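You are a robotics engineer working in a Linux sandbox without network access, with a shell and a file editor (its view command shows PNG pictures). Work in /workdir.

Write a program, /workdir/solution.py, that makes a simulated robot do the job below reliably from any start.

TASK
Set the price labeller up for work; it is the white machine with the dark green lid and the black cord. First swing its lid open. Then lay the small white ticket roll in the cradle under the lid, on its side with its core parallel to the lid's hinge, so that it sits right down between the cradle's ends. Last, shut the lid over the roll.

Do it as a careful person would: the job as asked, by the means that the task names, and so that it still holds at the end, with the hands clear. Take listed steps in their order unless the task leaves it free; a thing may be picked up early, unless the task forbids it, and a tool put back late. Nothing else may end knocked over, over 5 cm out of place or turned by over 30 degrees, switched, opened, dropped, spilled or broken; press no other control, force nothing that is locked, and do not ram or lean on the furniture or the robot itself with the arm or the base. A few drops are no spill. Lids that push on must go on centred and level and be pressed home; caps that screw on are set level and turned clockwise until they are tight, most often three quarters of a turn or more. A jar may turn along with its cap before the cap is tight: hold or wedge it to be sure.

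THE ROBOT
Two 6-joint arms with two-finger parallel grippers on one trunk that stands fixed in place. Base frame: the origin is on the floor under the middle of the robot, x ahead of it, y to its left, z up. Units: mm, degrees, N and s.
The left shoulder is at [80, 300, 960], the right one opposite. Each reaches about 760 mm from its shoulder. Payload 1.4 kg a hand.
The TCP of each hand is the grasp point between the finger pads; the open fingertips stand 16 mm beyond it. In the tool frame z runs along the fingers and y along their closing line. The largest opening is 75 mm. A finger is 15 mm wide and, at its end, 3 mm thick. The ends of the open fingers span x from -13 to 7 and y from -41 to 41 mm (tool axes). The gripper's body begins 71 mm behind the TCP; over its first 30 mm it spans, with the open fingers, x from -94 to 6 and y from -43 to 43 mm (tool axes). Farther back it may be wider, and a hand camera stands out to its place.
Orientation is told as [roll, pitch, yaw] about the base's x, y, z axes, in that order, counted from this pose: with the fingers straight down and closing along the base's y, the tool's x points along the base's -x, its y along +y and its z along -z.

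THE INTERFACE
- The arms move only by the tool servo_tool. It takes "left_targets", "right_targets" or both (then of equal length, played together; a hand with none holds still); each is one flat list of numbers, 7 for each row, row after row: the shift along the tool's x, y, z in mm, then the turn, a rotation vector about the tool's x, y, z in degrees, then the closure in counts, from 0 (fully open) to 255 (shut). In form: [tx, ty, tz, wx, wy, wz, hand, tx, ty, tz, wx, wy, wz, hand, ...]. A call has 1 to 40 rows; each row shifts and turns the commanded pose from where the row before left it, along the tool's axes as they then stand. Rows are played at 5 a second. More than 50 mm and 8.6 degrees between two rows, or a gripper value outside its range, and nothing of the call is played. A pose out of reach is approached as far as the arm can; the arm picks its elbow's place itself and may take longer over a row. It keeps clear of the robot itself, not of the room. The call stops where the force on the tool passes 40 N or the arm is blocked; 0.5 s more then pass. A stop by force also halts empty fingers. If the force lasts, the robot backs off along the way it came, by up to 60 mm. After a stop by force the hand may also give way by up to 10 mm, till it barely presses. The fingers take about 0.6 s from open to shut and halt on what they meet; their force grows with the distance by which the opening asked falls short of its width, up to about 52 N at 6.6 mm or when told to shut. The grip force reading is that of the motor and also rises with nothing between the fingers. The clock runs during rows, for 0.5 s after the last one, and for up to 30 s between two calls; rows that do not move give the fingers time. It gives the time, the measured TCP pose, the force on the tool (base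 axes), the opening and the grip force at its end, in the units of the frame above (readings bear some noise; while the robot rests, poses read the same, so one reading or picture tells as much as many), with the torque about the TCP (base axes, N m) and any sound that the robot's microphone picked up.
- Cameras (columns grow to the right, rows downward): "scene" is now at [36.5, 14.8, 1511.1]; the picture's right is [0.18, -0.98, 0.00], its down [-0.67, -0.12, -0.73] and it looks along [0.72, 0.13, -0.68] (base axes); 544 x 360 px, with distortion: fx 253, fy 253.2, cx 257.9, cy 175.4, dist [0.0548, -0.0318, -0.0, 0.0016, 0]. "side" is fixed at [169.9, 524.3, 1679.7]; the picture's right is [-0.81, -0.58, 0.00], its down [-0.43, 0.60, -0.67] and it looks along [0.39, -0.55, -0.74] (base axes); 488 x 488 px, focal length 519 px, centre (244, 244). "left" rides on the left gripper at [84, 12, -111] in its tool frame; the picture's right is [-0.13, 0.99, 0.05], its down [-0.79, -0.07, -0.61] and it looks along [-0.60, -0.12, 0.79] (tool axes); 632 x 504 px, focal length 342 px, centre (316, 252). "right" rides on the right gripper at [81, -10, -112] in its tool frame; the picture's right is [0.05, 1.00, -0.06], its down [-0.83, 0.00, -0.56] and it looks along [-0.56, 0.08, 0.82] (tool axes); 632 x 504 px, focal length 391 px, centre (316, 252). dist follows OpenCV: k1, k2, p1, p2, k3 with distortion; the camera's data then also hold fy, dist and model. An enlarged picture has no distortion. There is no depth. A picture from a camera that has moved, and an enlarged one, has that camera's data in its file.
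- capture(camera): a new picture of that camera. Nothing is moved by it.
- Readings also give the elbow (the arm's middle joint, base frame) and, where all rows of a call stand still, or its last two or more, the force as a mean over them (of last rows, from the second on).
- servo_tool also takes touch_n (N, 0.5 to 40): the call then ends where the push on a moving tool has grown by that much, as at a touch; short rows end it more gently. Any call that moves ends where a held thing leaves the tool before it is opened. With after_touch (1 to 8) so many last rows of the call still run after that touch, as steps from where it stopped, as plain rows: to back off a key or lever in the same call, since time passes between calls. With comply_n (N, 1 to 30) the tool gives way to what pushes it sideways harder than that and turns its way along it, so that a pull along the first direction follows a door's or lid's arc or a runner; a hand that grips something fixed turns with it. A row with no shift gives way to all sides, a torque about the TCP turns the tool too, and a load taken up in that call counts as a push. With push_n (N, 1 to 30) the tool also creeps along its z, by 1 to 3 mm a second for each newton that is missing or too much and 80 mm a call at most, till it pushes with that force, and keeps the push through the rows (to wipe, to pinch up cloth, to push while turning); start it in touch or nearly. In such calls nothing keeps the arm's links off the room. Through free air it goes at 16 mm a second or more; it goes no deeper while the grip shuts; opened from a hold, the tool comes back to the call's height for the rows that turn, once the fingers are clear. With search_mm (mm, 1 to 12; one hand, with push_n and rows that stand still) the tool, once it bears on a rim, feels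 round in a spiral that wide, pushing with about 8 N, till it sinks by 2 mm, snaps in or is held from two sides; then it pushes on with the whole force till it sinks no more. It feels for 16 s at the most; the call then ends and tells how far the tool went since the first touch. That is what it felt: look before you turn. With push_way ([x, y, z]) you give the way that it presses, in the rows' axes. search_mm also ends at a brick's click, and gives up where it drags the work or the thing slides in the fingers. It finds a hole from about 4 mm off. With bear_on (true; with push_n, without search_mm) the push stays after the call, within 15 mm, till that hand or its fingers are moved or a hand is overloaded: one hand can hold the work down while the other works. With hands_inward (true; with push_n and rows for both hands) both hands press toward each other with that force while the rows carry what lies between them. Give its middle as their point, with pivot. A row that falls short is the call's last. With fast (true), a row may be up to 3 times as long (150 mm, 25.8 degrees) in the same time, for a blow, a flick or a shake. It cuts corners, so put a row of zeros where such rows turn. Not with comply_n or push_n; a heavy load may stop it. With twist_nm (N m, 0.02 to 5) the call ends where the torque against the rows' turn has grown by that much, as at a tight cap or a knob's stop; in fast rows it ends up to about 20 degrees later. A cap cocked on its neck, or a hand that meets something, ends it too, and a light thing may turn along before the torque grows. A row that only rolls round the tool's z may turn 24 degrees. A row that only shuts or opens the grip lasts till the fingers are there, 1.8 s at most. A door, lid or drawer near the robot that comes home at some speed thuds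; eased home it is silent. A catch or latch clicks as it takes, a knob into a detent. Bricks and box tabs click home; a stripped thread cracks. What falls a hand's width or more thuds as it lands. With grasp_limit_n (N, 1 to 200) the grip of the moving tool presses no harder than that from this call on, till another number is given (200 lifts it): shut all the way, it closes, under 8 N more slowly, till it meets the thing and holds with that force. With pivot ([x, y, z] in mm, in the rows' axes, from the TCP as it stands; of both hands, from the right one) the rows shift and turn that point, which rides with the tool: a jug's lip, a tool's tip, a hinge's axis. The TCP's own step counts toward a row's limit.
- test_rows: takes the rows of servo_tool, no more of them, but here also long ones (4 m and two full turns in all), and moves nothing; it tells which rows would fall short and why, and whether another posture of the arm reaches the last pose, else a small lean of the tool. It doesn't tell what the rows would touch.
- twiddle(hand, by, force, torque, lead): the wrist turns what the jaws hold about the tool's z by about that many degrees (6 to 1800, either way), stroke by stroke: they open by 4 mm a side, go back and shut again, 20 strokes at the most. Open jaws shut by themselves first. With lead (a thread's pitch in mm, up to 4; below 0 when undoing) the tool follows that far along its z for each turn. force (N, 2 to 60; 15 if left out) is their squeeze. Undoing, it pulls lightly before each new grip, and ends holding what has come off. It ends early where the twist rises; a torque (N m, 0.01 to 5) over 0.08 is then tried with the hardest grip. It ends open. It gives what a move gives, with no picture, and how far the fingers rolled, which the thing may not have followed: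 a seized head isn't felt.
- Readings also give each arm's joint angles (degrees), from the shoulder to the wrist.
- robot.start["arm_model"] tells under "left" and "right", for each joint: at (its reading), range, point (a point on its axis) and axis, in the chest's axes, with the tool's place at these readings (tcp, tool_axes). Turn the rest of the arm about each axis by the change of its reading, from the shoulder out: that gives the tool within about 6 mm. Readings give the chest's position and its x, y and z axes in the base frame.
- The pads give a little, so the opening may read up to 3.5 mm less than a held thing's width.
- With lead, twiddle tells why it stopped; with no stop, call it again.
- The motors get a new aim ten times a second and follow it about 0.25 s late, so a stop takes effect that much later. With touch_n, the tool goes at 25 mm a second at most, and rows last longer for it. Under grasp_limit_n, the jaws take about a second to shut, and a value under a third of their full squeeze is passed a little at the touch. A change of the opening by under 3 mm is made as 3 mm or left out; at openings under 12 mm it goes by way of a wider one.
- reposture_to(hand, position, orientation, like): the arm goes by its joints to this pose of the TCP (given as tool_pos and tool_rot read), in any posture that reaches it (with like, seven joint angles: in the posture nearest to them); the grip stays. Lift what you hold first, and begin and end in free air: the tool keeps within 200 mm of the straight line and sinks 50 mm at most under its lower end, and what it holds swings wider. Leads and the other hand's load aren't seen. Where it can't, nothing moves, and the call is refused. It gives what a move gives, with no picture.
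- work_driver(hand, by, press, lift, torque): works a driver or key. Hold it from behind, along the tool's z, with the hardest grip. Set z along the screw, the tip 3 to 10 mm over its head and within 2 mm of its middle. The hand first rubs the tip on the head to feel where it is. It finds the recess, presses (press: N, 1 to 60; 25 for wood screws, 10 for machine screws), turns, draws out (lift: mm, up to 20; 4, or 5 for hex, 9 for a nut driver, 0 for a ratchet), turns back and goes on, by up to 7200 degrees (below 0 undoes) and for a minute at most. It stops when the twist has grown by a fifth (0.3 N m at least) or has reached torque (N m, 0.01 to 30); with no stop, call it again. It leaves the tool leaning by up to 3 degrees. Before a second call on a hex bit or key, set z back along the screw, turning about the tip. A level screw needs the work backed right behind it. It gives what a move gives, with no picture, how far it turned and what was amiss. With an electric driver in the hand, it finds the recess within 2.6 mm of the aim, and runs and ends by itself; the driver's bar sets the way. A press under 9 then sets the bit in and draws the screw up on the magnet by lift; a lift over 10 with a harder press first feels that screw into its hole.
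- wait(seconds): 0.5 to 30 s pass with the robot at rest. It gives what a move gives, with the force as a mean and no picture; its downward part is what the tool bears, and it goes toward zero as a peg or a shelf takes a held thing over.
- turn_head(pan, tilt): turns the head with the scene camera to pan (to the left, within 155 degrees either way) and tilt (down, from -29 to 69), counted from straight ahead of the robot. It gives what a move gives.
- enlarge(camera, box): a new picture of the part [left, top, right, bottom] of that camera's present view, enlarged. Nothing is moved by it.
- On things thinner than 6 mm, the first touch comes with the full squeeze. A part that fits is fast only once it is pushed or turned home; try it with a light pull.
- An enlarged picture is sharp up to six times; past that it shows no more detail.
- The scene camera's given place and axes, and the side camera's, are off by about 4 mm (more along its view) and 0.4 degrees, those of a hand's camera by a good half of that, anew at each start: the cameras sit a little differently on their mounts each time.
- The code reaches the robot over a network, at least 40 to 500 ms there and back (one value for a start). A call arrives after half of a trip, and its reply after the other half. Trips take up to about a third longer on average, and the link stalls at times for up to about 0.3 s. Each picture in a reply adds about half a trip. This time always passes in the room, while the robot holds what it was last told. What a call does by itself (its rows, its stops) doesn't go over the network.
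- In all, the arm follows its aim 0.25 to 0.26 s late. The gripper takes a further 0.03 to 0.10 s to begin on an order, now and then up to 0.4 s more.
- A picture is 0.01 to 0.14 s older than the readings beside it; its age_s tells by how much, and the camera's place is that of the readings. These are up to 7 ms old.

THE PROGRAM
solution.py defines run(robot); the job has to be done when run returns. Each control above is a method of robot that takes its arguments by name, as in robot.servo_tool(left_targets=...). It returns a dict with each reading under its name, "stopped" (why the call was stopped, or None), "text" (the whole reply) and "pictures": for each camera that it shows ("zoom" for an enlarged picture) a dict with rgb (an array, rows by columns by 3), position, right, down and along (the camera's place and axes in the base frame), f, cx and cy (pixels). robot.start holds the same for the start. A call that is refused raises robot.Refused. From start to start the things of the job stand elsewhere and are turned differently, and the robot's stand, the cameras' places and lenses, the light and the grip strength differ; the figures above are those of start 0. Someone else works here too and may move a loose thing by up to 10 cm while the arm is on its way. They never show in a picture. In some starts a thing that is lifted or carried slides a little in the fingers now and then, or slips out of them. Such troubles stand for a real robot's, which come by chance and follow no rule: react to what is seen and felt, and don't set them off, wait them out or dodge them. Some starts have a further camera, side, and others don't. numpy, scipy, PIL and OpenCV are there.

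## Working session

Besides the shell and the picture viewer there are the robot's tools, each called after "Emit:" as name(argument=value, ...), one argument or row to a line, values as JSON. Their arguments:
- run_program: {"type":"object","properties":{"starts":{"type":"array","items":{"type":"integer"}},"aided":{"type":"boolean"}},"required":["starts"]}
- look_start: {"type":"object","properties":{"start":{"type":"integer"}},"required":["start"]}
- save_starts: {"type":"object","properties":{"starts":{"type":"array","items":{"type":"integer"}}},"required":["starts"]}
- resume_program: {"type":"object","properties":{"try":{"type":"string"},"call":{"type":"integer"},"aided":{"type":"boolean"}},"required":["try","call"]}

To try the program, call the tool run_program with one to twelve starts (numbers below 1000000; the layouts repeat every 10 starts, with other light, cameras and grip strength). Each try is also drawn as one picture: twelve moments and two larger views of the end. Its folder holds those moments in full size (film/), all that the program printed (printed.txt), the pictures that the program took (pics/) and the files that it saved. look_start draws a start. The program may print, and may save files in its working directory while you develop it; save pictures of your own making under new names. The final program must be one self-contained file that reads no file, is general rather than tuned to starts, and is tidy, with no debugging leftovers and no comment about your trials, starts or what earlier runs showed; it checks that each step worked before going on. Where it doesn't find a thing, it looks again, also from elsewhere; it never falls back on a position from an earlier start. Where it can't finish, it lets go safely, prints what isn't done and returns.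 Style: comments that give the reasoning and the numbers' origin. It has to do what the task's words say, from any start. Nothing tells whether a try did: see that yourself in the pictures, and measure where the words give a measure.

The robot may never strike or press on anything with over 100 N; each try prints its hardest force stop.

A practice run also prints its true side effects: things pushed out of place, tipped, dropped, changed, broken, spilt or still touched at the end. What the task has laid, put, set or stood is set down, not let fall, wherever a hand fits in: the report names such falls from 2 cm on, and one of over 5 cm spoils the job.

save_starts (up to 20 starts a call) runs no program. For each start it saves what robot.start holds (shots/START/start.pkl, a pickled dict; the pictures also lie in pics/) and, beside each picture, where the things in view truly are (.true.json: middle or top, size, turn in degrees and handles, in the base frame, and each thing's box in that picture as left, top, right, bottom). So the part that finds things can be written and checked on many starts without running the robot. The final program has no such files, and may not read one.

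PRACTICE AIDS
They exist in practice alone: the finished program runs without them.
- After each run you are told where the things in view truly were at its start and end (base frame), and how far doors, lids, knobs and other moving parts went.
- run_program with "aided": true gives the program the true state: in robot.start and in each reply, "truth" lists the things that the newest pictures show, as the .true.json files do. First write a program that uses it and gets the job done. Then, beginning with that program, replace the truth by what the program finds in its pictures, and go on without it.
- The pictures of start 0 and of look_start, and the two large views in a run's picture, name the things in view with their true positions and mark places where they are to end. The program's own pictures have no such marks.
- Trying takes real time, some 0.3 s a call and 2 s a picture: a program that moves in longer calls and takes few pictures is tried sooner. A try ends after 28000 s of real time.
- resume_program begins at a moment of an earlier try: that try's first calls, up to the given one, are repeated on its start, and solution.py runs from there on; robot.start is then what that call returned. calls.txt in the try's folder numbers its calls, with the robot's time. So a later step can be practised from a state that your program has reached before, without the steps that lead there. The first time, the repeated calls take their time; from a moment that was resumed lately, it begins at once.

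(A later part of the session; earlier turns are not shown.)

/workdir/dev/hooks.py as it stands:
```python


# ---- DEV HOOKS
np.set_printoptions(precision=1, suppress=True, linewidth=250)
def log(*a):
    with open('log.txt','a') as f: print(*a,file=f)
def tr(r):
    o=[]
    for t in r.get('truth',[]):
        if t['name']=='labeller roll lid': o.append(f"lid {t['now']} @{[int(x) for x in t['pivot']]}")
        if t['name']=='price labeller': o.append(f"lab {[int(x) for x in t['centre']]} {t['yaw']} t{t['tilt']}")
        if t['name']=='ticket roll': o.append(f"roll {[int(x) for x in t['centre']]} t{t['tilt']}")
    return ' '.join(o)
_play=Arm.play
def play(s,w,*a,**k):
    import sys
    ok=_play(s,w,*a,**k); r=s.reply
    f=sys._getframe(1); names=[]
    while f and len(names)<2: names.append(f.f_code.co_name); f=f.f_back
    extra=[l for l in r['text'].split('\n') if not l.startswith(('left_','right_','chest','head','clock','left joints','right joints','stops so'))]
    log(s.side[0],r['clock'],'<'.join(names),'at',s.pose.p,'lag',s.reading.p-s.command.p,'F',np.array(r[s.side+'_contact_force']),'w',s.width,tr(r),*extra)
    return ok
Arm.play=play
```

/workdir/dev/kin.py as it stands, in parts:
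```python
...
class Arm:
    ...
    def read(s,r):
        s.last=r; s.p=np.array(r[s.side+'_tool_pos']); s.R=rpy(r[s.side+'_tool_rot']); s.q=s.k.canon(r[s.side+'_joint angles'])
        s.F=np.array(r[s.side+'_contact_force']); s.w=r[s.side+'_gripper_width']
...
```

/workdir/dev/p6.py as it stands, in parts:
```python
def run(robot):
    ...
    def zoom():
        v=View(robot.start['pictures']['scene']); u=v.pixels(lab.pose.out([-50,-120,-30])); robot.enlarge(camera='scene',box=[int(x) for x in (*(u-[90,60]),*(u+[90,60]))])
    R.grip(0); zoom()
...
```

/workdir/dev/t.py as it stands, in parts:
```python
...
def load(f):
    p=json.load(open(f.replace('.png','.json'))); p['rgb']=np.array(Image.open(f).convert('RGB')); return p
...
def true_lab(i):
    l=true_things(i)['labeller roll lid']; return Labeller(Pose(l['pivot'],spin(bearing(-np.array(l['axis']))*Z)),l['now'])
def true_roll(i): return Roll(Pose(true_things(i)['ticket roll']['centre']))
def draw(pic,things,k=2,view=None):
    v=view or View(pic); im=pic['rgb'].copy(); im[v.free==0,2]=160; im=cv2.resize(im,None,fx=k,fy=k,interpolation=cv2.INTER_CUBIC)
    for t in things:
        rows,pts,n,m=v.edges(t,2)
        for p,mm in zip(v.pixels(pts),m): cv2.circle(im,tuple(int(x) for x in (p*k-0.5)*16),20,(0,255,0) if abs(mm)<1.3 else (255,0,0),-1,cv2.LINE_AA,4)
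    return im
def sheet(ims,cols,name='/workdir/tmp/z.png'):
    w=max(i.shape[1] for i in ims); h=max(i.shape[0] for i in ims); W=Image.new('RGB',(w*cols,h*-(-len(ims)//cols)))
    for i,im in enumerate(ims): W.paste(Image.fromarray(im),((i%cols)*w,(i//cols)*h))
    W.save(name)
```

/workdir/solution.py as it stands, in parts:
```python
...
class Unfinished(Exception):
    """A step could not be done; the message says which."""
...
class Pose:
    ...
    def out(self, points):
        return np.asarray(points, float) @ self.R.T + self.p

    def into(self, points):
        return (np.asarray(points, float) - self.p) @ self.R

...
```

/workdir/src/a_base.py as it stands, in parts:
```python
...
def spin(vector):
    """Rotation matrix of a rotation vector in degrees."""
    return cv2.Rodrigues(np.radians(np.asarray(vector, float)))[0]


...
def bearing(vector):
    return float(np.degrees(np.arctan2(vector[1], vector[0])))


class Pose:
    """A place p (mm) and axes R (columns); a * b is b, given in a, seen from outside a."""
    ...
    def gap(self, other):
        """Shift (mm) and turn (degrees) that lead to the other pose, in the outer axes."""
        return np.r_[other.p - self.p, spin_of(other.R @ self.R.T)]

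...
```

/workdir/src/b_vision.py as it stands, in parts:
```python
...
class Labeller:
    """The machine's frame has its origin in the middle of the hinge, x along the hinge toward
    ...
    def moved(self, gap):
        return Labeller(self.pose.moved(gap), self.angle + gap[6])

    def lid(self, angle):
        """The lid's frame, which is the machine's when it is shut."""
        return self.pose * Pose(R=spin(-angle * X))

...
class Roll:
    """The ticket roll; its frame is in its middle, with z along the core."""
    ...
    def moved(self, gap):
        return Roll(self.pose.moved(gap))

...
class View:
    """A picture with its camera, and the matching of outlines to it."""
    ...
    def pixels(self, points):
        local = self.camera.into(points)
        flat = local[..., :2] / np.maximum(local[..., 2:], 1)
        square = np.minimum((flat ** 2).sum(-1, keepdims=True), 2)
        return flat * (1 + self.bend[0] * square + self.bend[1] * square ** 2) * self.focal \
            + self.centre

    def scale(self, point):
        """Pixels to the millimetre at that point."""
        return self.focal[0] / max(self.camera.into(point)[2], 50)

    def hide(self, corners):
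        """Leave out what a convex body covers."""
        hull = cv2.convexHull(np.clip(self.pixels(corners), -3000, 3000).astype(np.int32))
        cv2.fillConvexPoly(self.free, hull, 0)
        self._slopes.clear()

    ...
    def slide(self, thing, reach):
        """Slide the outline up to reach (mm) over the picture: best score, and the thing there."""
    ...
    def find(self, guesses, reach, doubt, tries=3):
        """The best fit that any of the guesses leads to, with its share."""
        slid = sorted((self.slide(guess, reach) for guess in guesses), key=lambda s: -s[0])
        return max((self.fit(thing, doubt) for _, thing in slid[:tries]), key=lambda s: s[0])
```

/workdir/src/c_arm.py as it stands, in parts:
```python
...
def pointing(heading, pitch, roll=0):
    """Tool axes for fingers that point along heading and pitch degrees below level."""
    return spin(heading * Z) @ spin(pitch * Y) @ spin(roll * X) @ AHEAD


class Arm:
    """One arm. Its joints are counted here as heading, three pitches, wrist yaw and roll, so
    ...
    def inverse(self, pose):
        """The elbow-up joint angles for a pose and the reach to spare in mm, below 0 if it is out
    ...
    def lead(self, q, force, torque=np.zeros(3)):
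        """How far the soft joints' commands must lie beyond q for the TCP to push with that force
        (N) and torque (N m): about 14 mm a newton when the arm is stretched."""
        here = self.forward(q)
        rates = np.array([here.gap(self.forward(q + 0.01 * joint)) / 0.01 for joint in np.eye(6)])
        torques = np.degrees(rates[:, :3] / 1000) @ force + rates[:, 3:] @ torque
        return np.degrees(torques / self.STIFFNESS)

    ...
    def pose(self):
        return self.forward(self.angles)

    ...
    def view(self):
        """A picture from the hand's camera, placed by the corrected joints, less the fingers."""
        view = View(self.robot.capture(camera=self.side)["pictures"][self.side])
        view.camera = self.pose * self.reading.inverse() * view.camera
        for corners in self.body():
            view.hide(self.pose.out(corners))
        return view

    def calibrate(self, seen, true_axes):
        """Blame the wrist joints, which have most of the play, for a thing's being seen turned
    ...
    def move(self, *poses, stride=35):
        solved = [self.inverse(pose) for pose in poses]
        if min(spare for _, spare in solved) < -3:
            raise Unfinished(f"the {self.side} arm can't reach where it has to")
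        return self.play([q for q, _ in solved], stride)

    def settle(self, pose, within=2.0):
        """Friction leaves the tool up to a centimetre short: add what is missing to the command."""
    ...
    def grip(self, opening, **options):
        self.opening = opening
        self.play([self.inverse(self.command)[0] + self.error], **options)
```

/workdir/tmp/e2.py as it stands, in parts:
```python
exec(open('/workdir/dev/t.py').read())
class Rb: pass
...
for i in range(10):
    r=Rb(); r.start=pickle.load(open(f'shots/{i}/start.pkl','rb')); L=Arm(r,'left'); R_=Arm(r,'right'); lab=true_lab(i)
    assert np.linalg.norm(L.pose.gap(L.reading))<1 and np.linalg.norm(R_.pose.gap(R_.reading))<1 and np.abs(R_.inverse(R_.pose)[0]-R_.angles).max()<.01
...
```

View /workdir/start0/pics/000_side.png

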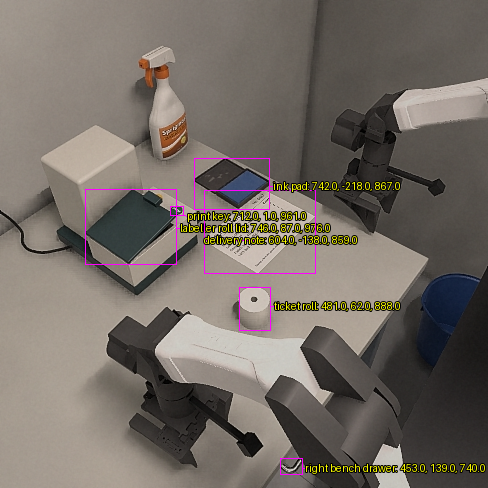

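```bash
cd /workdir && cat > tmp/e3.py <<'E'
exec(open('/workdir/dev/t.py').read())
def on_bench(view,thing,z):
    ray=thing.pose.p-view.camera.p
    return thing.moved(np.r_[ray*((z-view.camera.p[2])/ray[2]-1),np.zeros(4)])
ims=[]
for i in range(20):
    s=pickle.load(open(f'shots/{i}/start.pkl','rb')); p=s['pictures']['scene']; v=View(p)
    T={o['name']:o for o in json.load(open(f'/workdir/shots/{i}/pics/000_scene.true.json'))['things']}
    l=T['labeller roll lid']; g=Labeller(Pose(l['pivot'],spin(bearing(-np.array(l['axis']))*Z)),l['now'])
    t=time.time()
    gs=[Labeller(Pose((760,y,965),spin(a*Z)),6) for y in range(-150,501,130) for a in (-8,0,8)]
    sh,lab=v.find(gs,80,[30,30,15,1,1,8,10]); t1=time.time()-t
    t=time.time()
    z=g.pose.p[2]-105+28.5
    gs=[Roll(Pose((x,y,z))) for x in range(340,700,110) for y in range(-300,451,125)]
    sl=sorted((v.slide(q,70) for q in gs),key=lambda s:-s[0]); 
    sl=[(a,on_bench(v,b,z)) for a,b in sl]
    tr=np.array(T['ticket roll']['centre'])
    good=[round(a,2) for a,b in sl if np.linalg.norm(b.pose.p-tr)<20]; bad=[round(a,2) for a,b in sl if np.linalg.norm(b.pose.p-tr)>=20]
    print(i,round(sh,2),g.pose.gap(lab.pose),round(lab.angle-g.angle,1),round(t1,2),'|',sl[0][1].pose.p-tr,good[:1],bad[:2],round(time.time()-t,2))
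    ims.append(draw(p,[lab,sl[0][1]],1))
sheet(ims[:6],2)
E
python3 tmp/e3.py
```

```text
0 0.88 [-2.3 -4.4 -2.9 -0.4 -0.1  0.6] 0.4 0.21 | [-3.8 -3.2 -0.5] [np.float64(0.75)] [np.float64(0.41), np.float64(0.4)] 0.04
1 0.86 [-0.7 -0.5 -3.  -0.2 -0.4  0.5] 1.0 0.19 | [-3.9 -2.1 -0.5] [np.float64(0.8)] [np.float64(0.47), np.float64(0.34)] 0.04
2 0.93 [ 9.1 -4.2  3.4  0.3  0.3  0.2] 0.7 0.2 | [12.6 -2.1  0.5] [np.float64(0.76)] [np.float64(0.43), np.float64(0.36)] 0.05
3 0.81 [ 2.4  2.8  0.2 -0.1 -0.5 -0.5] 1.0 0.2 | [2.4 6.1 0.5] [np.float64(0.84)] [np.float64(0.47), np.float64(0.39)] 0.04
4 0.93 [-1.5  5.1  5.8 -0.4 -0.4 -0.1] 0.9 0.2 | [6.  4.9 0.5] [np.float64(0.81)] [np.float64(0.47), np.float64(0.43)] 0.04
5 0.89 [-6.4  3.5  1.7  0.2  0.5  0.5] 0.8 0.2 | [-4.5  4.7  0.5] [np.float64(0.76)] [np.float64(0.4), np.float64(0.4)] 0.04
6 0.91 [ 0.8 -0.3 -1.8  0.4  0.4  0.3] 1.0 0.2 | [ 2.8  1.2 -0.5] [np.float64(0.81)] [np.float64(0.41), np.float64(0.4)] 0.04
7 0.86 [ 0.1  5.6 -4.5  0.4 -0.   0.5] 0.9 0.2 | [-1.5  3.8 -0.5] [np.float64(0.81)] [np.float64(0.45), np.float64(0.41)] 0.04
8 0.84 [-1.   2.1  1.5  0.1 -0.1 -0.3] 1.2 0.2 | [-1.6  5.7 -0.5] [np.float64(0.81)] [np.float64(0.46), np.float64(0.42)] 0.04
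9 0.91 [-6.  -7.6  1.1 -0.  -0.3  0.4] 0.6 0.2 | [-1.5 -4.8 -0.5] [np.float64(0.8)] [np.float64(0.49), np.float64(0.39)] 0.04
10 0.9 [-3.3 -0.9  4.9  0.1 -0.1  1.2] 0.5 0.2 | [ 1.1 -2.3 -0.5] [np.float64(0.8)] [np.float64(0.42), np.float64(0.42)] 0.04
11 0.89 [ 6.8  0.7 -3.6 -0.1 -0.5 -0.1] 1.0 0.2 | [ 3.3  1.2 -0.5] [np.float64(0.78)] [np.float64(0.5), np.float64(0.42)] 0.04
12 0.93 [ 1.  -3.4 -7.4  0.1  0.6  0.4] 0.5 0.19 | [-3.5 -3.3  0.5] [np.float64(0.8)] [np.float64(0.44), np.float64(0.36)] 0.04
13 0.8 [ 8.9 -6.4  2.   0.  -0.6 -0.5] 0.9 0.19 | [ 9.1 -2.9  0.5] [np.float64(0.86)] [np.float64(0.43), np.float64(0.42)] 0.04
14 0.9 [ 7.2 10.2  3.7 -0.3 -0.5 -0.5] 1.0 0.19 | [10.3 11.3  0.5] [np.float64(0.78)] [np.float64(0.61), np.float64(0.44)] 0.04
15 0.9 [-5.2  5.3 -2.6  0.4  0.3  0.7] 1.2 0.19 | [-5.1  8.3  0.5] [np.float64(0.79)] [np.float64(0.44), np.float64(0.41)] 0.04
16 0.92 [ 3.6 -3.8  3.9  0.3  0.2  0.3] 1.0 0.2 | [ 8.8 -0.7 -0.5] [np.float64(0.78)] [np.float64(0.4), np.float64(0.39)] 0.04
17 0.86 [ 3.2  4.  -4.8  0.  -0.3  0.5] 1.2 0.21 | [ 2.1  2.  -0.5] [np.float64(0.82)] [np.float64(0.43), np.float64(0.4)] 0.04
18 0.88 [10.1 -5.4 -0.1 -0.1 -0.5  0.2] 1.2 0.21 | [ 5.3 -3.1 -0.5] [np.float64(0.78)] [np.float64(0.41), np.float64(0.4)] 0.05
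19 0.91 [ 4.1 -4.7 -1.2 -0.3 -0.4  0.2] 1.0 0.21 | [ 5.1 -4.8 -0.5] [np.float64(0.8)] [np.float64(0.45), np.float64(0.39)] 0.04
```

View /workdir/tmp/z.png

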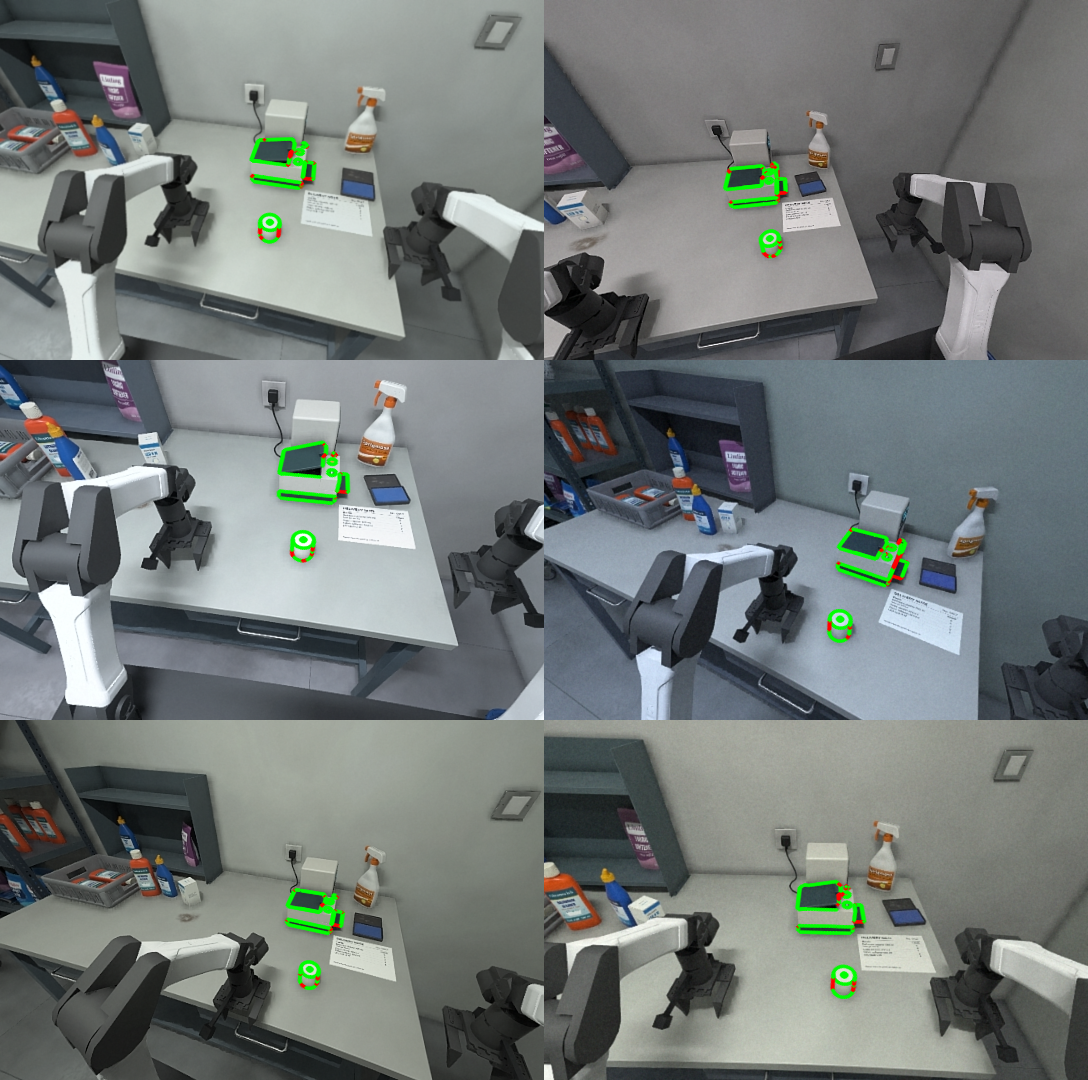

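```bash
cd /workdir && for s in 17 18 28 3 7; do echo == $s; grep -v '^   lid' runs/008_start$s/log.txt | tail -n 5 | cut -c1-330; grep '^   lid' runs/008_start$s/log.txt | tail -n 6 | cut -c1-150; done; tail -n 12 runs/009_start9/log.txt | cut -c1-260
```

```text
== 17
left 22.9 cmd [ 771.5  211.  1204.3] d [  18.5   -3.9 -207.8] dR [ 6.1 30.1 -0.2] q [-10.9  62.2  47.7 -16.   16.9  -2.2] F [ 10.6  -2.7 -10.9] w 18.8 []
left 24.2 cmd [ 788.   206.  1004.7] d [0. 0. 0.] dR [0. 0. 0.] q [-11.   61.2  48.  -15.4  18.2  -7.3] F [-17.1   4.4  -3. ] w 18.5 ['stops so far: 1', 'stopped in row 1 (left hand): the arm was blocked; the commanded pose is now the measured one']
left 26.4 cmd [ 745.2  214.3 1260.5] d [0. 0. 0.] dR [0. 0. 0.] q [-11.   51.   45.9 -43.4  16.8  -1.3] F [-0.3  0.1  0.6] w 0.0 ['stops so far: 1', 'stopped in row 6 (left hand): the held thing left the tool; the commanded pose is now the measured one']
left 27.7 cmd [ 745.2  214.3 1260.5] d [0.  1.2 1. ] dR [-0.1 -0.2  0.1] q [-11.   51.   45.9 -43.6  16.9  -1.4] F [ 0.  -0.1  0.7] w 0.0 ['stops so far: 1']
left 28.5 cmd [ 745.5  215.  1260.6] d [-0.3  0.8  0.9] dR [ 0.  -0.1  0.1] q [-10.9  51.   45.9 -43.6  16.9  -1.4] F [0.1 0.  0.1] w 0.0 ['stops so far: 1']
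   lid 14 [0.1, [853.0, 235.0, 969.0]] [  8.9  -2.1 -12.4] [-0.01, 0.51, -0.03] 18.8
   lid 15 [0.2, [853.0, 235.0, 969.0]] [ 10.6  -2.7 -10.9] [0.08, 0.66, 0.03] 18.8
   lid 16 [7.0, [852.0, 233.0, 969.0]] [-17.1   4.4  -3. ] [-0.26, -0.41, -0.23] 18.5
   lid 17 [32.1, [851.0, 232.0, 969.0]] [-0.3  0.1  0.6] [-0.11, 0.0, 0.03] 0.0
   lid 17 [32.1, [851.0, 232.0, 969.0]] [ 0.  -0.1  0.7] [-0.04, -0.02, 0.03] 0.0
   lid 0 [32.1, [851.0, 232.0, 969.0]] [0.1 0.  0.1] [0.01, -0.02, 0.01] 0.0
== 18
left 20.9 cmd [ 757.9  178.  1146.6] d [   1.7   -1.2 -159. ] dR [ 6.7 23.5 -0.1] q [-14.1  55.   61.8 -21.   18.6  -1.9] F [ -4.5   1.1 -10.8] w 18.8 []
left 21.8 cmd [ 755.4  178.8 1160.6] d [   3.8   -2.1 -171.4] dR [ 7.3 25.3 -0.1] q [-14.2  54.9  61.8 -21.1  18.8  -1.8] F [  7.9  -2.2 -10.5] w 18.8 []
left 22.6 cmd [ 752.5  179.6 1174.6] d [   9.4   -2.6 -163. ] dR [ 4.1 23.9  0.1] q [-14.1  54.   61.5 -23.3  19.3  -4.6] F [ -5.3   0.9 -10.7] w 19.1 []
left 23.9 cmd [ 752.5  179.6 1174.6] d [  10.1   -2.8 -159.8] dR [ 3.2 23.   0.1] q [-14.1  54.   61.5 -24.1  19.5  -5.3] F [ -0.1  -0.2 -10.1] w 18.9 []
left 25.6 cmd [ 762.8  176.8 1014.4] d [ -4.2  -1.4 -18.5] dR [0.  3.  0.3] q [-14.4  54.3  62.4 -22.1  20.1  -6.1] F [-4.6  0.3 -1.4] w 18.8 []
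   lid 11 [0.1, [827.0, 202.0, 962.0]] [ 8.4 -3.5 -9.7] [0.18, 0.33, 0.04] 18.8
   lid 12 [0.1, [827.0, 202.0, 962.0]] [ -4.5   1.1 -10.8] [0.25, 0.33, 0.03] 18.8
   lid 13 [0.2, [827.0, 202.0, 962.0]] [  7.9  -2.2 -10.5] [0.29, 0.46, -0.03] 18.8
   lid 14 [9.0, [829.0, 200.0, 964.0]] [ -5.3   0.9 -10.7] [-0.58, 0.62, -0.17] 19.1
   lid 14 [10.1, [830.0, 199.0, 965.0]] [ -0.1  -0.2 -10.1] [-0.64, 0.62, -0.12] 18.9
   lid 0 [6.7, [826.0, 199.0, 962.0]] [-4.6  0.3 -1.4] [-0.14, -0.39, -0.08] 18.8
== 28
left 22.7 cmd [ 741.5  182.1 1217. ] d [  18.4   -7.4 -225.1] dR [ 9.7 33.1 -0.1] q [-14.3  54.9  61.6 -21.5  18.7  -1.5] F [ -7.9   3.2 -15. ] w 18.6 []
left 24.1 cmd [755.6 175.3 981.3] d [0. 0. 0.] dR [0. 0. 0.] q [-14.2  54.5  62.  -18.3  17.7  -0.6] F [-14.2   3.3  -3.8] w 18.9 ['stops so far: 1', 'stopped in row 1 (left hand): the arm was blocked; the commanded pose is now the measured one']
left 26.4 cmd [ 720.2  196.4 1253.1] d [0. 0. 0.] dR [0. 0. 0.] q [-13.7  43.9  60.1 -50.9  20.6  -3.3] F [1.4 0.  0.6] w 0.0 ['stops so far: 1', 'stopped in row 7 (left hand): the held thing left the tool; the commanded pose is now the measured one']
left 27.6 cmd [ 720.2  196.4 1253.1] d [ 0.2  1.2 -0.4] dR [-0.1  0.   0.1] q [-13.7  43.9  60.1 -51.   20.7  -3.4] F [-0.2  0.1  1.1] w 0.0 ['stops so far: 1']
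left 28.4 cmd [ 720.3  197.1 1252.9] d [ 0.3  1.2 -0.3] dR [-0.   0.   0.2] q [-13.6  43.9  60.1 -51.   20.7  -3.4] F [0.2 0.1 0.3] w 0.0 ['stops so far: 1']
   lid 16 [0.2, [827.0, 202.0, 962.0]] [ 12.6  -3.3 -13.5] [0.27, 0.62, 0.06] 18.8
   lid 17 [0.2, [828.0, 202.0, 962.0]] [ -7.9   3.2 -15. ] [0.22, 0.73, -0.05] 18.6
   lid 18 [0.0, [824.0, 202.0, 962.0]] [-14.2   3.3  -3.8] [-0.07, -0.53, -0.23] 18.9
   lid 19 [46.1, [822.0, 192.0, 962.0]] [1.4 0.  0.6] [-0.09, 0.05, 0.02] 0.0
   lid 19 [46.1, [822.0, 192.0, 962.0]] [-0.2  0.1  1.1] [0.03, -0.01, 0.04] 0.0
   lid 0 [46.1, [822.0, 192.0, 962.0]] [0.2 0.1 0.3] [-0.03, 0.04, 0.05] 0.0
== 3
left 17.4 cmd [ 756.9   80.6 1117.3] d [  -3.3    1.5 -138.2] dR [ 7.2 19.2 -0.3] q [-20.6  60.6  50.1 -11.7  14.6  -2.3] F [-11.8   4.3 -10.3] w 18.6 []
left 18.3 cmd [ 755.3   81.3 1131.8] d [  -1.8    0.2 -151.6] dR [ 7.9 21.1 -0.2] q [-20.7  60.6  49.8 -11.5  14.7  -2.4] F [-10.3   3.9 -11.4] w 18.6 []
left 19.4 cmd [ 753.3   82.1 1146.3] d [   2.7   -4.1 -145.6] dR [ 4.6 20.4 -0.5] q [-20.7  59.8  49.7 -13.8  14.8  -5.3] F [13.1 -4.5 -8.8] w 18.8 []
left 20.5 cmd [ 753.3   82.1 1146.3] d [   2.9   -3.5 -144.8] dR [ 4.2 20.3 -0.4] q [-20.7  59.8  49.7 -13.9  14.8  -5.6] F [ 1.5 -0.1 -8.1] w 18.8 []
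left 21.9 cmd [ 756.2   77.9 1001. ] d [ -4.7  -0.9 -13.9] dR [0.6 2.9 0.4] q [-21.   59.9  49.9 -11.1  15.5  -6.2] F [-3.8  1.1  0.7] w 18.6 []
   lid 9 [0.1, [827.0, 93.0, 975.0]] [-6.9  2.9 -9.6] [-0.07, 0.1, -0.15] 18.6
   lid 10 [0.1, [827.0, 93.0, 975.0]] [-11.8   4.3 -10.3] [-0.03, 0.07, -0.12] 18.6
   lid 11 [0.2, [827.0, 93.0, 975.0]] [-10.3   3.9 -11.4] [-0.09, 0.27, -0.23] 18.6
   lid 12 [7.4, [828.0, 90.0, 977.0]] [13.1 -4.5 -8.8] [-0.68, 0.52, -0.11] 18.8
   lid 12 [8.1, [828.0, 90.0, 977.0]] [ 1.5 -0.1 -8.1] [-0.59, 0.45, -0.1] 18.8
   lid 0 [5.9, [825.0, 90.0, 974.0]] [-3.8  1.1  0.7] [-0.25, -0.2, -0.07] 18.6
== 7
left 25.9 cmd [ 770.9  210.7 1202.1] d [  15.3   -3.4 -205.8] dR [ 6.  30.3 -0.3] q [-11.   61.4  47.5 -13.1  17.2  -2.7] F [ -3.2   0.  -11.5] w 18.7 []
left 26.9 cmd [ 766.7  211.6 1216.2] d [  19.3   -6.4 -218.9] dR [ 6.5 32.3 -0.4] q [-11.1  61.4  47.5 -13.2  17.3  -2.6] F [ -1.5   0.5 -14.8] w 18.7 []
left 28.3 cmd [ 783.6  209.6 1033.2] d [0. 0. 0.] dR [0. 0. 0.] q [-11.2  58.6  47.9 -14.2  19.8  -6.3] F [-22.4   2.3  -2.9] w 19.8 ['stops so far: 1', 'stopped in row 1 (left hand): the arm was blocked; the commanded pose is now the measured one']
left 29.7 cmd [ 783.6  209.6 1033.2] d [-0.1 -0.1 -0.8] dR [ 0.2  0.1 -0. ] q [-11.2  58.6  47.9 -14.3  19.8  -6.1] F [-9.5  0.3  0. ] w 19.6 ['stops so far: 1']
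left 30.7 cmd [ 783.8  209.7 1032.9] d [-0.3 -0.2 -0.5] dR [-0.   0.1 -0. ] q [-11.2  58.6  48.  -14.3  19.8  -6.1] F [-3.3 -2.   2.8] w 19.6 ['stops so far: 1']
   lid 14 [0.1, [853.0, 235.0, 969.0]] [ 14.9  -3.8 -11. ] [-0.03, 0.62, -0.13] 18.7
   lid 15 [0.1, [853.0, 235.0, 969.0]] [ -3.2   0.  -11.5] [0.07, 0.6, -0.02] 18.7
   lid 16 [0.2, [853.0, 235.0, 969.0]] [ -1.5   0.5 -14.8] [0.01, 0.39, -0.18] 18.7
   lid 17 [18.6, [851.0, 229.0, 969.0]] [-22.4   2.3  -2.9] [-0.14, -0.04, 0.08] 19.8
   lid 17 [18.5, [851.0, 229.0, 969.0]] [-9.5  0.3  0. ] [-0.17, -0.03, 0.09] 19.6
   lid 0 [18.5, [851.0, 229.0, 969.0]] [-3.3 -2.   2.8] [-0.11, 0.13, 0.23] 19.6
r 17.6 settle<run at [ 737.5 -126.   913.5] lag [ 1.8 -0.7 -2. ] F [ 4.7  0.6 -0.2] w 40.0 lid -0.0 @[781, 81, 966] roll [487, 0, 890] t0 lab [829, -31, 969] -7.0 t0
r 18.4 settle<run at [ 737.6 -127.2  913.1] lag [ 2.4 -0.  -4.9] F [ 5.2  0.5 -1.8] w 40.0 lid -0.0 @[781, 81, 966] roll [487, 0, 890] t0 lab [829, -31, 969] -7.0 t0
r 19.2 settle<run at [ 735.2 -126.7  910.5] lag [ 1.  -0.4 -9.8] F [ 6.3  0.7 -3.1] w 40.0 lid -0.0 @[781, 81, 966] roll [487, 0, 890] t0 lab [829, -31, 969] -7.0 t0
r 20.3 grip<run at [ 743.8 -130.8  940.7] lag [ 9.9 -4.3 18.6] F [ 4.  -1.1 -4.4] w 6.0 lid -0.0 @[798, 77, 990] roll [487, 0, 890] t0 lab [846, -34, 984] -6.0 t8
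r 21.4 move<run at [ 740.7 -125.6  943.4] lag [12.4 -6.7 26.5] F [ 5.5 -1.4 -2.5] w 5.3 lid -0.0 @[801, 80, 993] roll [487, 0, 890] t0 lab [847, -32, 985] -7.0 t9
r 22.4 move<run at [ 733.  -115.7  943.8] lag [12.6 -4.8 26.7] F [ 8.7  1.1 -3.8] w 5.1 lid -0.0 @[802, 87, 992] roll [487, 0, 890] t0 lab [843, -27, 985] -10.0 t9
r 23.4 move<run at [ 726.5 -106.8  943.9] lag [14.7 -4.5 26.5] F [ 8.9  1.7 -4. ] w 5.1 lid -0.0 @[804, 93, 992] roll [487, 0, 890] t0 lab [840, -23, 985] -12.0 t9
r 24.5 move<run at [717.7 -97.7 943.3] lag [14.4 -3.5 26.6] F [19.5  5.2 -7.3] w 5.1 lid -0.0 @[804, 98, 991] roll [487, 0, 890] t0 lab [834, -19, 984] -15.0 t9
r 25.5 move<run at [710.4 -90.  942.7] lag [15.9 -5.  26.3] F [13.2  3.6 -5.6] w 5.1 lid -0.0 @[803, 102, 991] roll [487, 0, 890] t0 lab [830, -16, 985] -17.0 t9
r 26.5 move<run at [703.3 -82.9 944.1] lag [16.8 -5.7 27.1] F [11.7  3.4 -4.3] w 5.1 lid -0.0 @[803, 106, 992] roll [487, 0, 890] t0 lab [825, -13, 985] -19.0 t9
r 27.7 run<<module> at [704.2 -84.2 944.6] lag [ 0.8 -1.7  0.7] F [-1.5 -0.1 -0.1] w 4.6 lid -0.0 @[803, 106, 993] roll [487, 0, 890] t0 lab [826, -14, 985] -19.0 t9
r 28.7 grip<run at [701.  -84.3 927. ] lag [ -2.5  -1.9 -16.9] F [-1.  -1.3 -0.6] w 39.8 lid -0.0 @[784, 111, 966] roll [487, 0, 890] t0 lab [808, -8, 969] -18.0 t0
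```

```bash
cd /workdir && cat > tmp/e4.py <<'E'
exec(open('/workdir/dev/t.py').read())
ims=[]
for f,i in (('runs/003_start2/pics/003_zoom.png',2),('runs/003_start7/pics/003_zoom.png',7)):
    p=load(f); v=View(p); g=true_roll(i)
    s,r=v.find([g],25,[20,20,2,1,1,1,1]); print(p['rgb'].shape,v.scale(g.pose.p),s,g.pose.gap(r.pose))
    s2,r2=v.find([Roll(Pose(g.pose.p,pointing(a,0))) for a in range(0,180,20)],25,[20,20,2,1,1,15,1]); print(s2)
    ims.append(draw(p,[r],1))
sheet(ims,2)
E
python3 tmp/e4.py
```

```text
(358, 544, 3) 2.2151733434978844 0.9456521739130435 [ 9.1 -2.   3.5  0.1 -0.3 -0. ]
0.5
(358, 544, 3) 1.8672035973997756 0.9456521739130435 [ 0.4  6.4 -3.1  0.2  0.2  0. ]
0.42391304347826086
```

View /workdir/tmp/z.png

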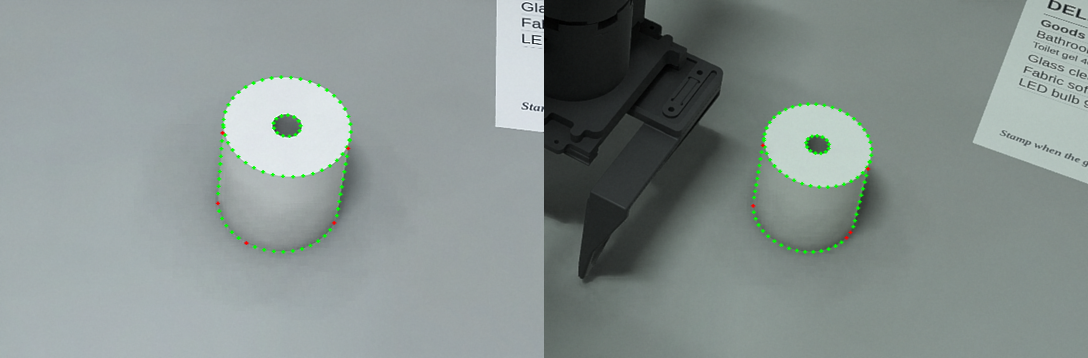

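```bash
cd /workdir && sed -i '/self.goal = self.angles/d' src/c_arm.py && cat > src/d_head.py <<'E'


# ------------------------------------------------------------------ the head's camera

class Head:
    """Finds the things with the scene camera: to about 10 mm, and their turn to a degree."""

    def __init__(self, robot):
        self.robot = robot

    def views(self):
        """The present view and then, as long as more are wanted, others with the head turned."""
        for pan in (None, 45, -30, 10):
            if pan is not None:
                self.robot.turn_head(pan=pan, tilt=45)
            yield View(self.robot.capture(camera="scene")["pictures"]["scene"])

    def close_up(self, view, point, radius):
        half = min(0.5, radius * view.scale(point) / view.size[1]) * view.size
        corner = np.clip(view.pixels(point) - half, 0, view.size - 2 * half)
        box = [int(number) for number in (*corner, *(corner + 2 * half))]
        return View(self.robot.enlarge(camera="scene", box=box)["pictures"]["zoom"])

    def find_machine(self):
        """The labeller and its lid's angle. The guesses cover the bench as far as the arms reach,
        with the hinge at the shoulders' height; the machine's size in the picture corrects it."""
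        guesses = [Labeller(Pose((x, y, 960), spin(yaw * Z)), angle)
                   for x in (600, 760) for y in range(-150, 501, 130)
                   for yaw in range(-24, 25, 8) for angle in (5, Labeller.FULLY_OPEN)]
        doubt = (30, 30, 15, 0.5, 0.5, 8, 10)
        for view in self.views():
            share, rough = view.find(guesses, 80, doubt)
            if share < 0.45:
                continue
            near = self.close_up(view, rough.pose.out((20, -90, -10)), 170)
            share, seen = near.find([Labeller(rough.pose, angle) for angle in range(0, 106, 5)],
                                    12, doubt)
            if share > 0.55:
                level = spin(bearing(seen.pose.R[:, 0]) * Z)
                return Labeller(Pose(seen.pose.p, level), seen.angle)
        raise Unfinished("the labeller can't be seen")

    def find_roll(self, machine):
        """The roll on the bench, standing or lying."""
        height = machine.pose.p[2] + Labeller.FOOT + Roll.HALF
        ways = [np.eye(3)] + [pointing(heading, 0) for heading in range(0, 180, 15)]
        places = list(itertools.product(range(330, 900, 110), range(-400, 701, 125), [height]))
        for view in self.views():
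            slid = [view.slide(Roll(Pose(place, way)), 70) for place in places for way in ways]
            spots = []
            for _, rough in sorted(slid, key=lambda s: -s[0]):
                spot = view.at_height(rough.pose.p, height)
                if len(spots) < 4 and all(np.linalg.norm(spot - other) > 40 for other in spots):
                    spots.append(spot)
            for spot in spots:
                near = self.close_up(view, spot, 90)
                share, seen = near.find([Roll(Pose(spot, way)) for way in ways], 20,
                                        (15, 15, 5, 1, 1, 10, 1))
                if share > 0.7:
                    return Roll(Pose(view.at_height(seen.pose.p, height), seen.pose.R))
        raise Unfinished("the ticket roll can't be seen on the bench")
E
python3 - <<'E'
s=open('/workdir/src/b_vision.py').read()
s=s.replace('''    def hide(self, corners):''','''    def at_height(self, point, height):
        """The point at that height that is seen in the same place."""
        ray = point - self.camera.p
        return self.camera.p + ray * (height - self.camera.p[2]) / ray[2]

    def hide(self, corners):''')
open('/workdir/src/b_vision.py','w').write(s)
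E
cat > dev/p7.py <<'E'

def run(robot):
    head=Head(robot); arm=Arm(robot,'left')
    machine=head.find_machine(); log('machine',machine.pose.p,bearing(machine.pose.R[:,0]),machine.angle,tr(robot.start))
    roll=head.find_roll(machine); log('roll',roll.pose.p,roll.core)
    bench=machine.pose.p[2]-105
    ready=Pose((430,420,bench+190),pointing(0,50))
    arm.move(Pose(arm.pose.p+70*Z,pointing(0,85)),ready)
    def sight(m):
        v=arm.view(); share,seen=v.find([Labeller(m.pose.moved(np.r_[0,0,0,r,0,0]),m.angle) for r in (-4,0,4)],35,[30,30,30,5,5,5,3])
        P=arm.calibrate(seen.pose,m.pose.R); log('sight',round(share,2),m.pose.gap(P),seen.angle,'err',arm.error); return Labeller(P,seen.angle)
    def pinch(m,a,z=13,x=-10): return m.lid(a)*Pose((x,-126,z),pointing(0,8))
    arm.opening=46
    arm.move(machine.pose*Pose((-110,-110,75),pointing(0,30)))
    m=sight(machine); a=machine.angle
    arm.move(pinch(m,a,45)); arm.settle(pinch(m,a,45),4); arm.view()
    arm.move(pinch(m,a),stride=15); n=m.lid(a).R[:,2]; q=arm.inverse(pinch(m,a))[0]
    arm.play([arm.inverse(arm.command)[0]+arm.error+arm.lead(q,-2*n)],stride=15); arm.view()
    arm.grip(0); q=arm.angles; z0=arm.pose.p[2]; h=m.pose.R[:,0]
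    if a<3:
        for F in (4,7,9,11,13,15):
            arm.play([q+arm.lead(q,F*(n-0.25*m.pose.R[:,1]),-h*min(0.7,0.1*F))]); log('F',F,arm.pose.p[2]-z0,arm.angles-q)
            if arm.pose.p[2]>z0+22: break
        arm.play([arm.angles],stride=45); a=10
    arm.move(*[pinch(m,b) for b in np.linspace(a,108,10)],stride=20)
    arm.play([arm.angles]); arm.grip(46)
    arm.move(pinch(m,105,50),pinch(m,105,50,-110)); arm.move(ready)
    machine=head.find_machine(); log('machine',machine.pose.p,bearing(machine.pose.R[:,0]),machine.angle)
    arm.opening=10
    arm.move(machine.pose*Pose((-130,-65,75),pointing(0,33)))
    m=sight(machine); a=machine.angle
    def push(b,z=12,x=-45): return m.lid(b)*Pose((x,-105,z),pointing(0,8))
    arm.move(push(a,50,-120),push(a,50)); arm.move(*[push(b) for b in np.linspace(a,0,10)],stride=15)
    q=arm.inverse(push(0))[0]
    for F in (1,2,3,4,5,6,7,8,9,10,11,12,13,14,15):
        arm.play([q+arm.lead(q,-F*Z)]); log('F',F,m.pose.into(arm.pose.p))
    arm.move(push(0,50)); arm.move(ready)
    machine=head.find_machine(); log('machine',machine.pose.p,bearing(machine.pose.R[:,0]),machine.angle)
E
cat src/[a-d]_*.py dev/hooks.py dev/p7.py > solution.py
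```

```text
(no output)
```

Emit:
run_program(
  starts=[28,0],
  aided=true,
)

```text
start 28: the program ran to its end; ended at 67 s after 50 calls; force stops 0; side effects: none; picture: runs/010_start28/film.png
truly, at the start (base frame, mm): labeller roll lid middle [764.0, 235.0, 960.0], turned to -0.0 degrees (shut 0.0, open 105.0); ticket roll middle [486.0, 123.0, 883.0], turned 112.0 degrees; right bench drawer middle [467.0, 253.0, 735.0], slid to 0.0 (shut 0.0, open 330.0); print key middle [741.0, 147.0, 956.0], slid to -0.0 (shut 0.0, open 2.0); delivery note middle [650.0, -4.0, 854.0], turned -86.0 degrees; clear key middle [796.0, 151.0, 956.0], slid to -0.0 (shut 0.0, open 2.0)
truly, at the end (base frame, mm): labeller roll lid middle [763.0, 232.0, 963.0], turned to 2.6 degrees (shut 0.0, open 105.0); ticket roll middle [486.0, 123.0, 883.0], turned 112.0 degrees; right bench drawer middle [467.0, 253.0, 735.0], slid to 0.0 (shut 0.0, open 330.0); delivery note middle [650.0, -4.0, 854.0], turned -86.0 degrees; print key middle [741.0, 143.0, 956.0], slid to -0.0 (shut 0.0, open 2.0)
truly, parts that move: labeller roll lid turns from 0 (shut) to 105 (open) degrees: -0 at the start, -0 to 105 on the way, 2.6 at the end; right bench drawer slides from 0 (shut) to 330 (open) mm: 0 at the start, 0 to 0 on the way, 0 at the end; print key slides from 0 (shut) to 2 (open) mm: -0 at the start, -0 to -0 on the way, -0 at the end; clear key slides from 0 (shut) to 2 (open) mm: -0 at the start, -0 to -0 on the way, -0 at the end; surface spray trigger turns from 0 (shut) to 20 (open) degrees: -0 at the start, -0 to -0 on the way, -0 at the end

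start 0: the program ran to its end; ended at 64 s after 48 calls; force stops 0; side effects: none; picture: runs/010_start0/film.png
truly, at the start (base frame, mm): labeller roll lid middle [746.0, 87.0, 976.0], turned to 9.6 degrees (shut 0.0, open 105.0); ticket roll middle [481.0, 62.0, 888.0], turned -97.0 degrees; right bench drawer middle [453.0, 139.0, 740.0], slid to 0.0 (shut 0.0, open 330.0); delivery note middle [604.0, -138.0, 859.0], turned -93.0 degrees; ink pad middle [742.0, -218.0, 867.0], turned -96.0 degrees; print key middle [712.0, 1.0, 961.0], slid to -0.0 (shut 0.0, open 2.0)
truly, at the end (base frame, mm): labeller roll lid middle [746.0, 86.0, 968.0], turned to 2.6 degrees (shut 0.0, open 105.0); ticket roll middle [481.0, 62.0, 888.0], turned -97.0 degrees; delivery note middle [604.0, -138.0, 859.0], turned -93.0 degrees; ink pad middle [742.0, -218.0, 867.0], turned -96.0 degrees; toilet gel cap middle [707.0, 704.0, 1054.0], turned -113.0 degrees; toilet gel bottle middle [707.0, 704.0, 953.0], turned -113.0 degrees; right bench drawer middle [453.0, 139.0, 740.0], slid to 0.0 (shut 0.0, open 330.0); boxed bulb middle [798.0, 626.0, 917.0], turned -94.0 degrees; print key middle [712.0, 1.0, 961.0], slid to -0.0 (shut 0.0, open 2.0)
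truly, parts that move: labeller roll lid turns from 0 (shut) to 105 (open) degrees: 9.6 at the start, 1.7 to 104 on the way, 2.6 at the end; right bench drawer slides from 0 (shut) to 330 (open) mm: 0 at the start, 0 to 0 on the way, 0 at the end; print key slides from 0 (shut) to 2 (open) mm: -0 at the start, -0 to -0 on the way, -0 at the end; clear key slides from 0 (shut) to 2 (open) mm: -0 at the start, -0 to -0 on the way, -0 at the end; surface spray trigger turns from 0 (shut) to 20 (open) degrees: -0 at the start, -0 to -0 on the way, -0 at the end
```

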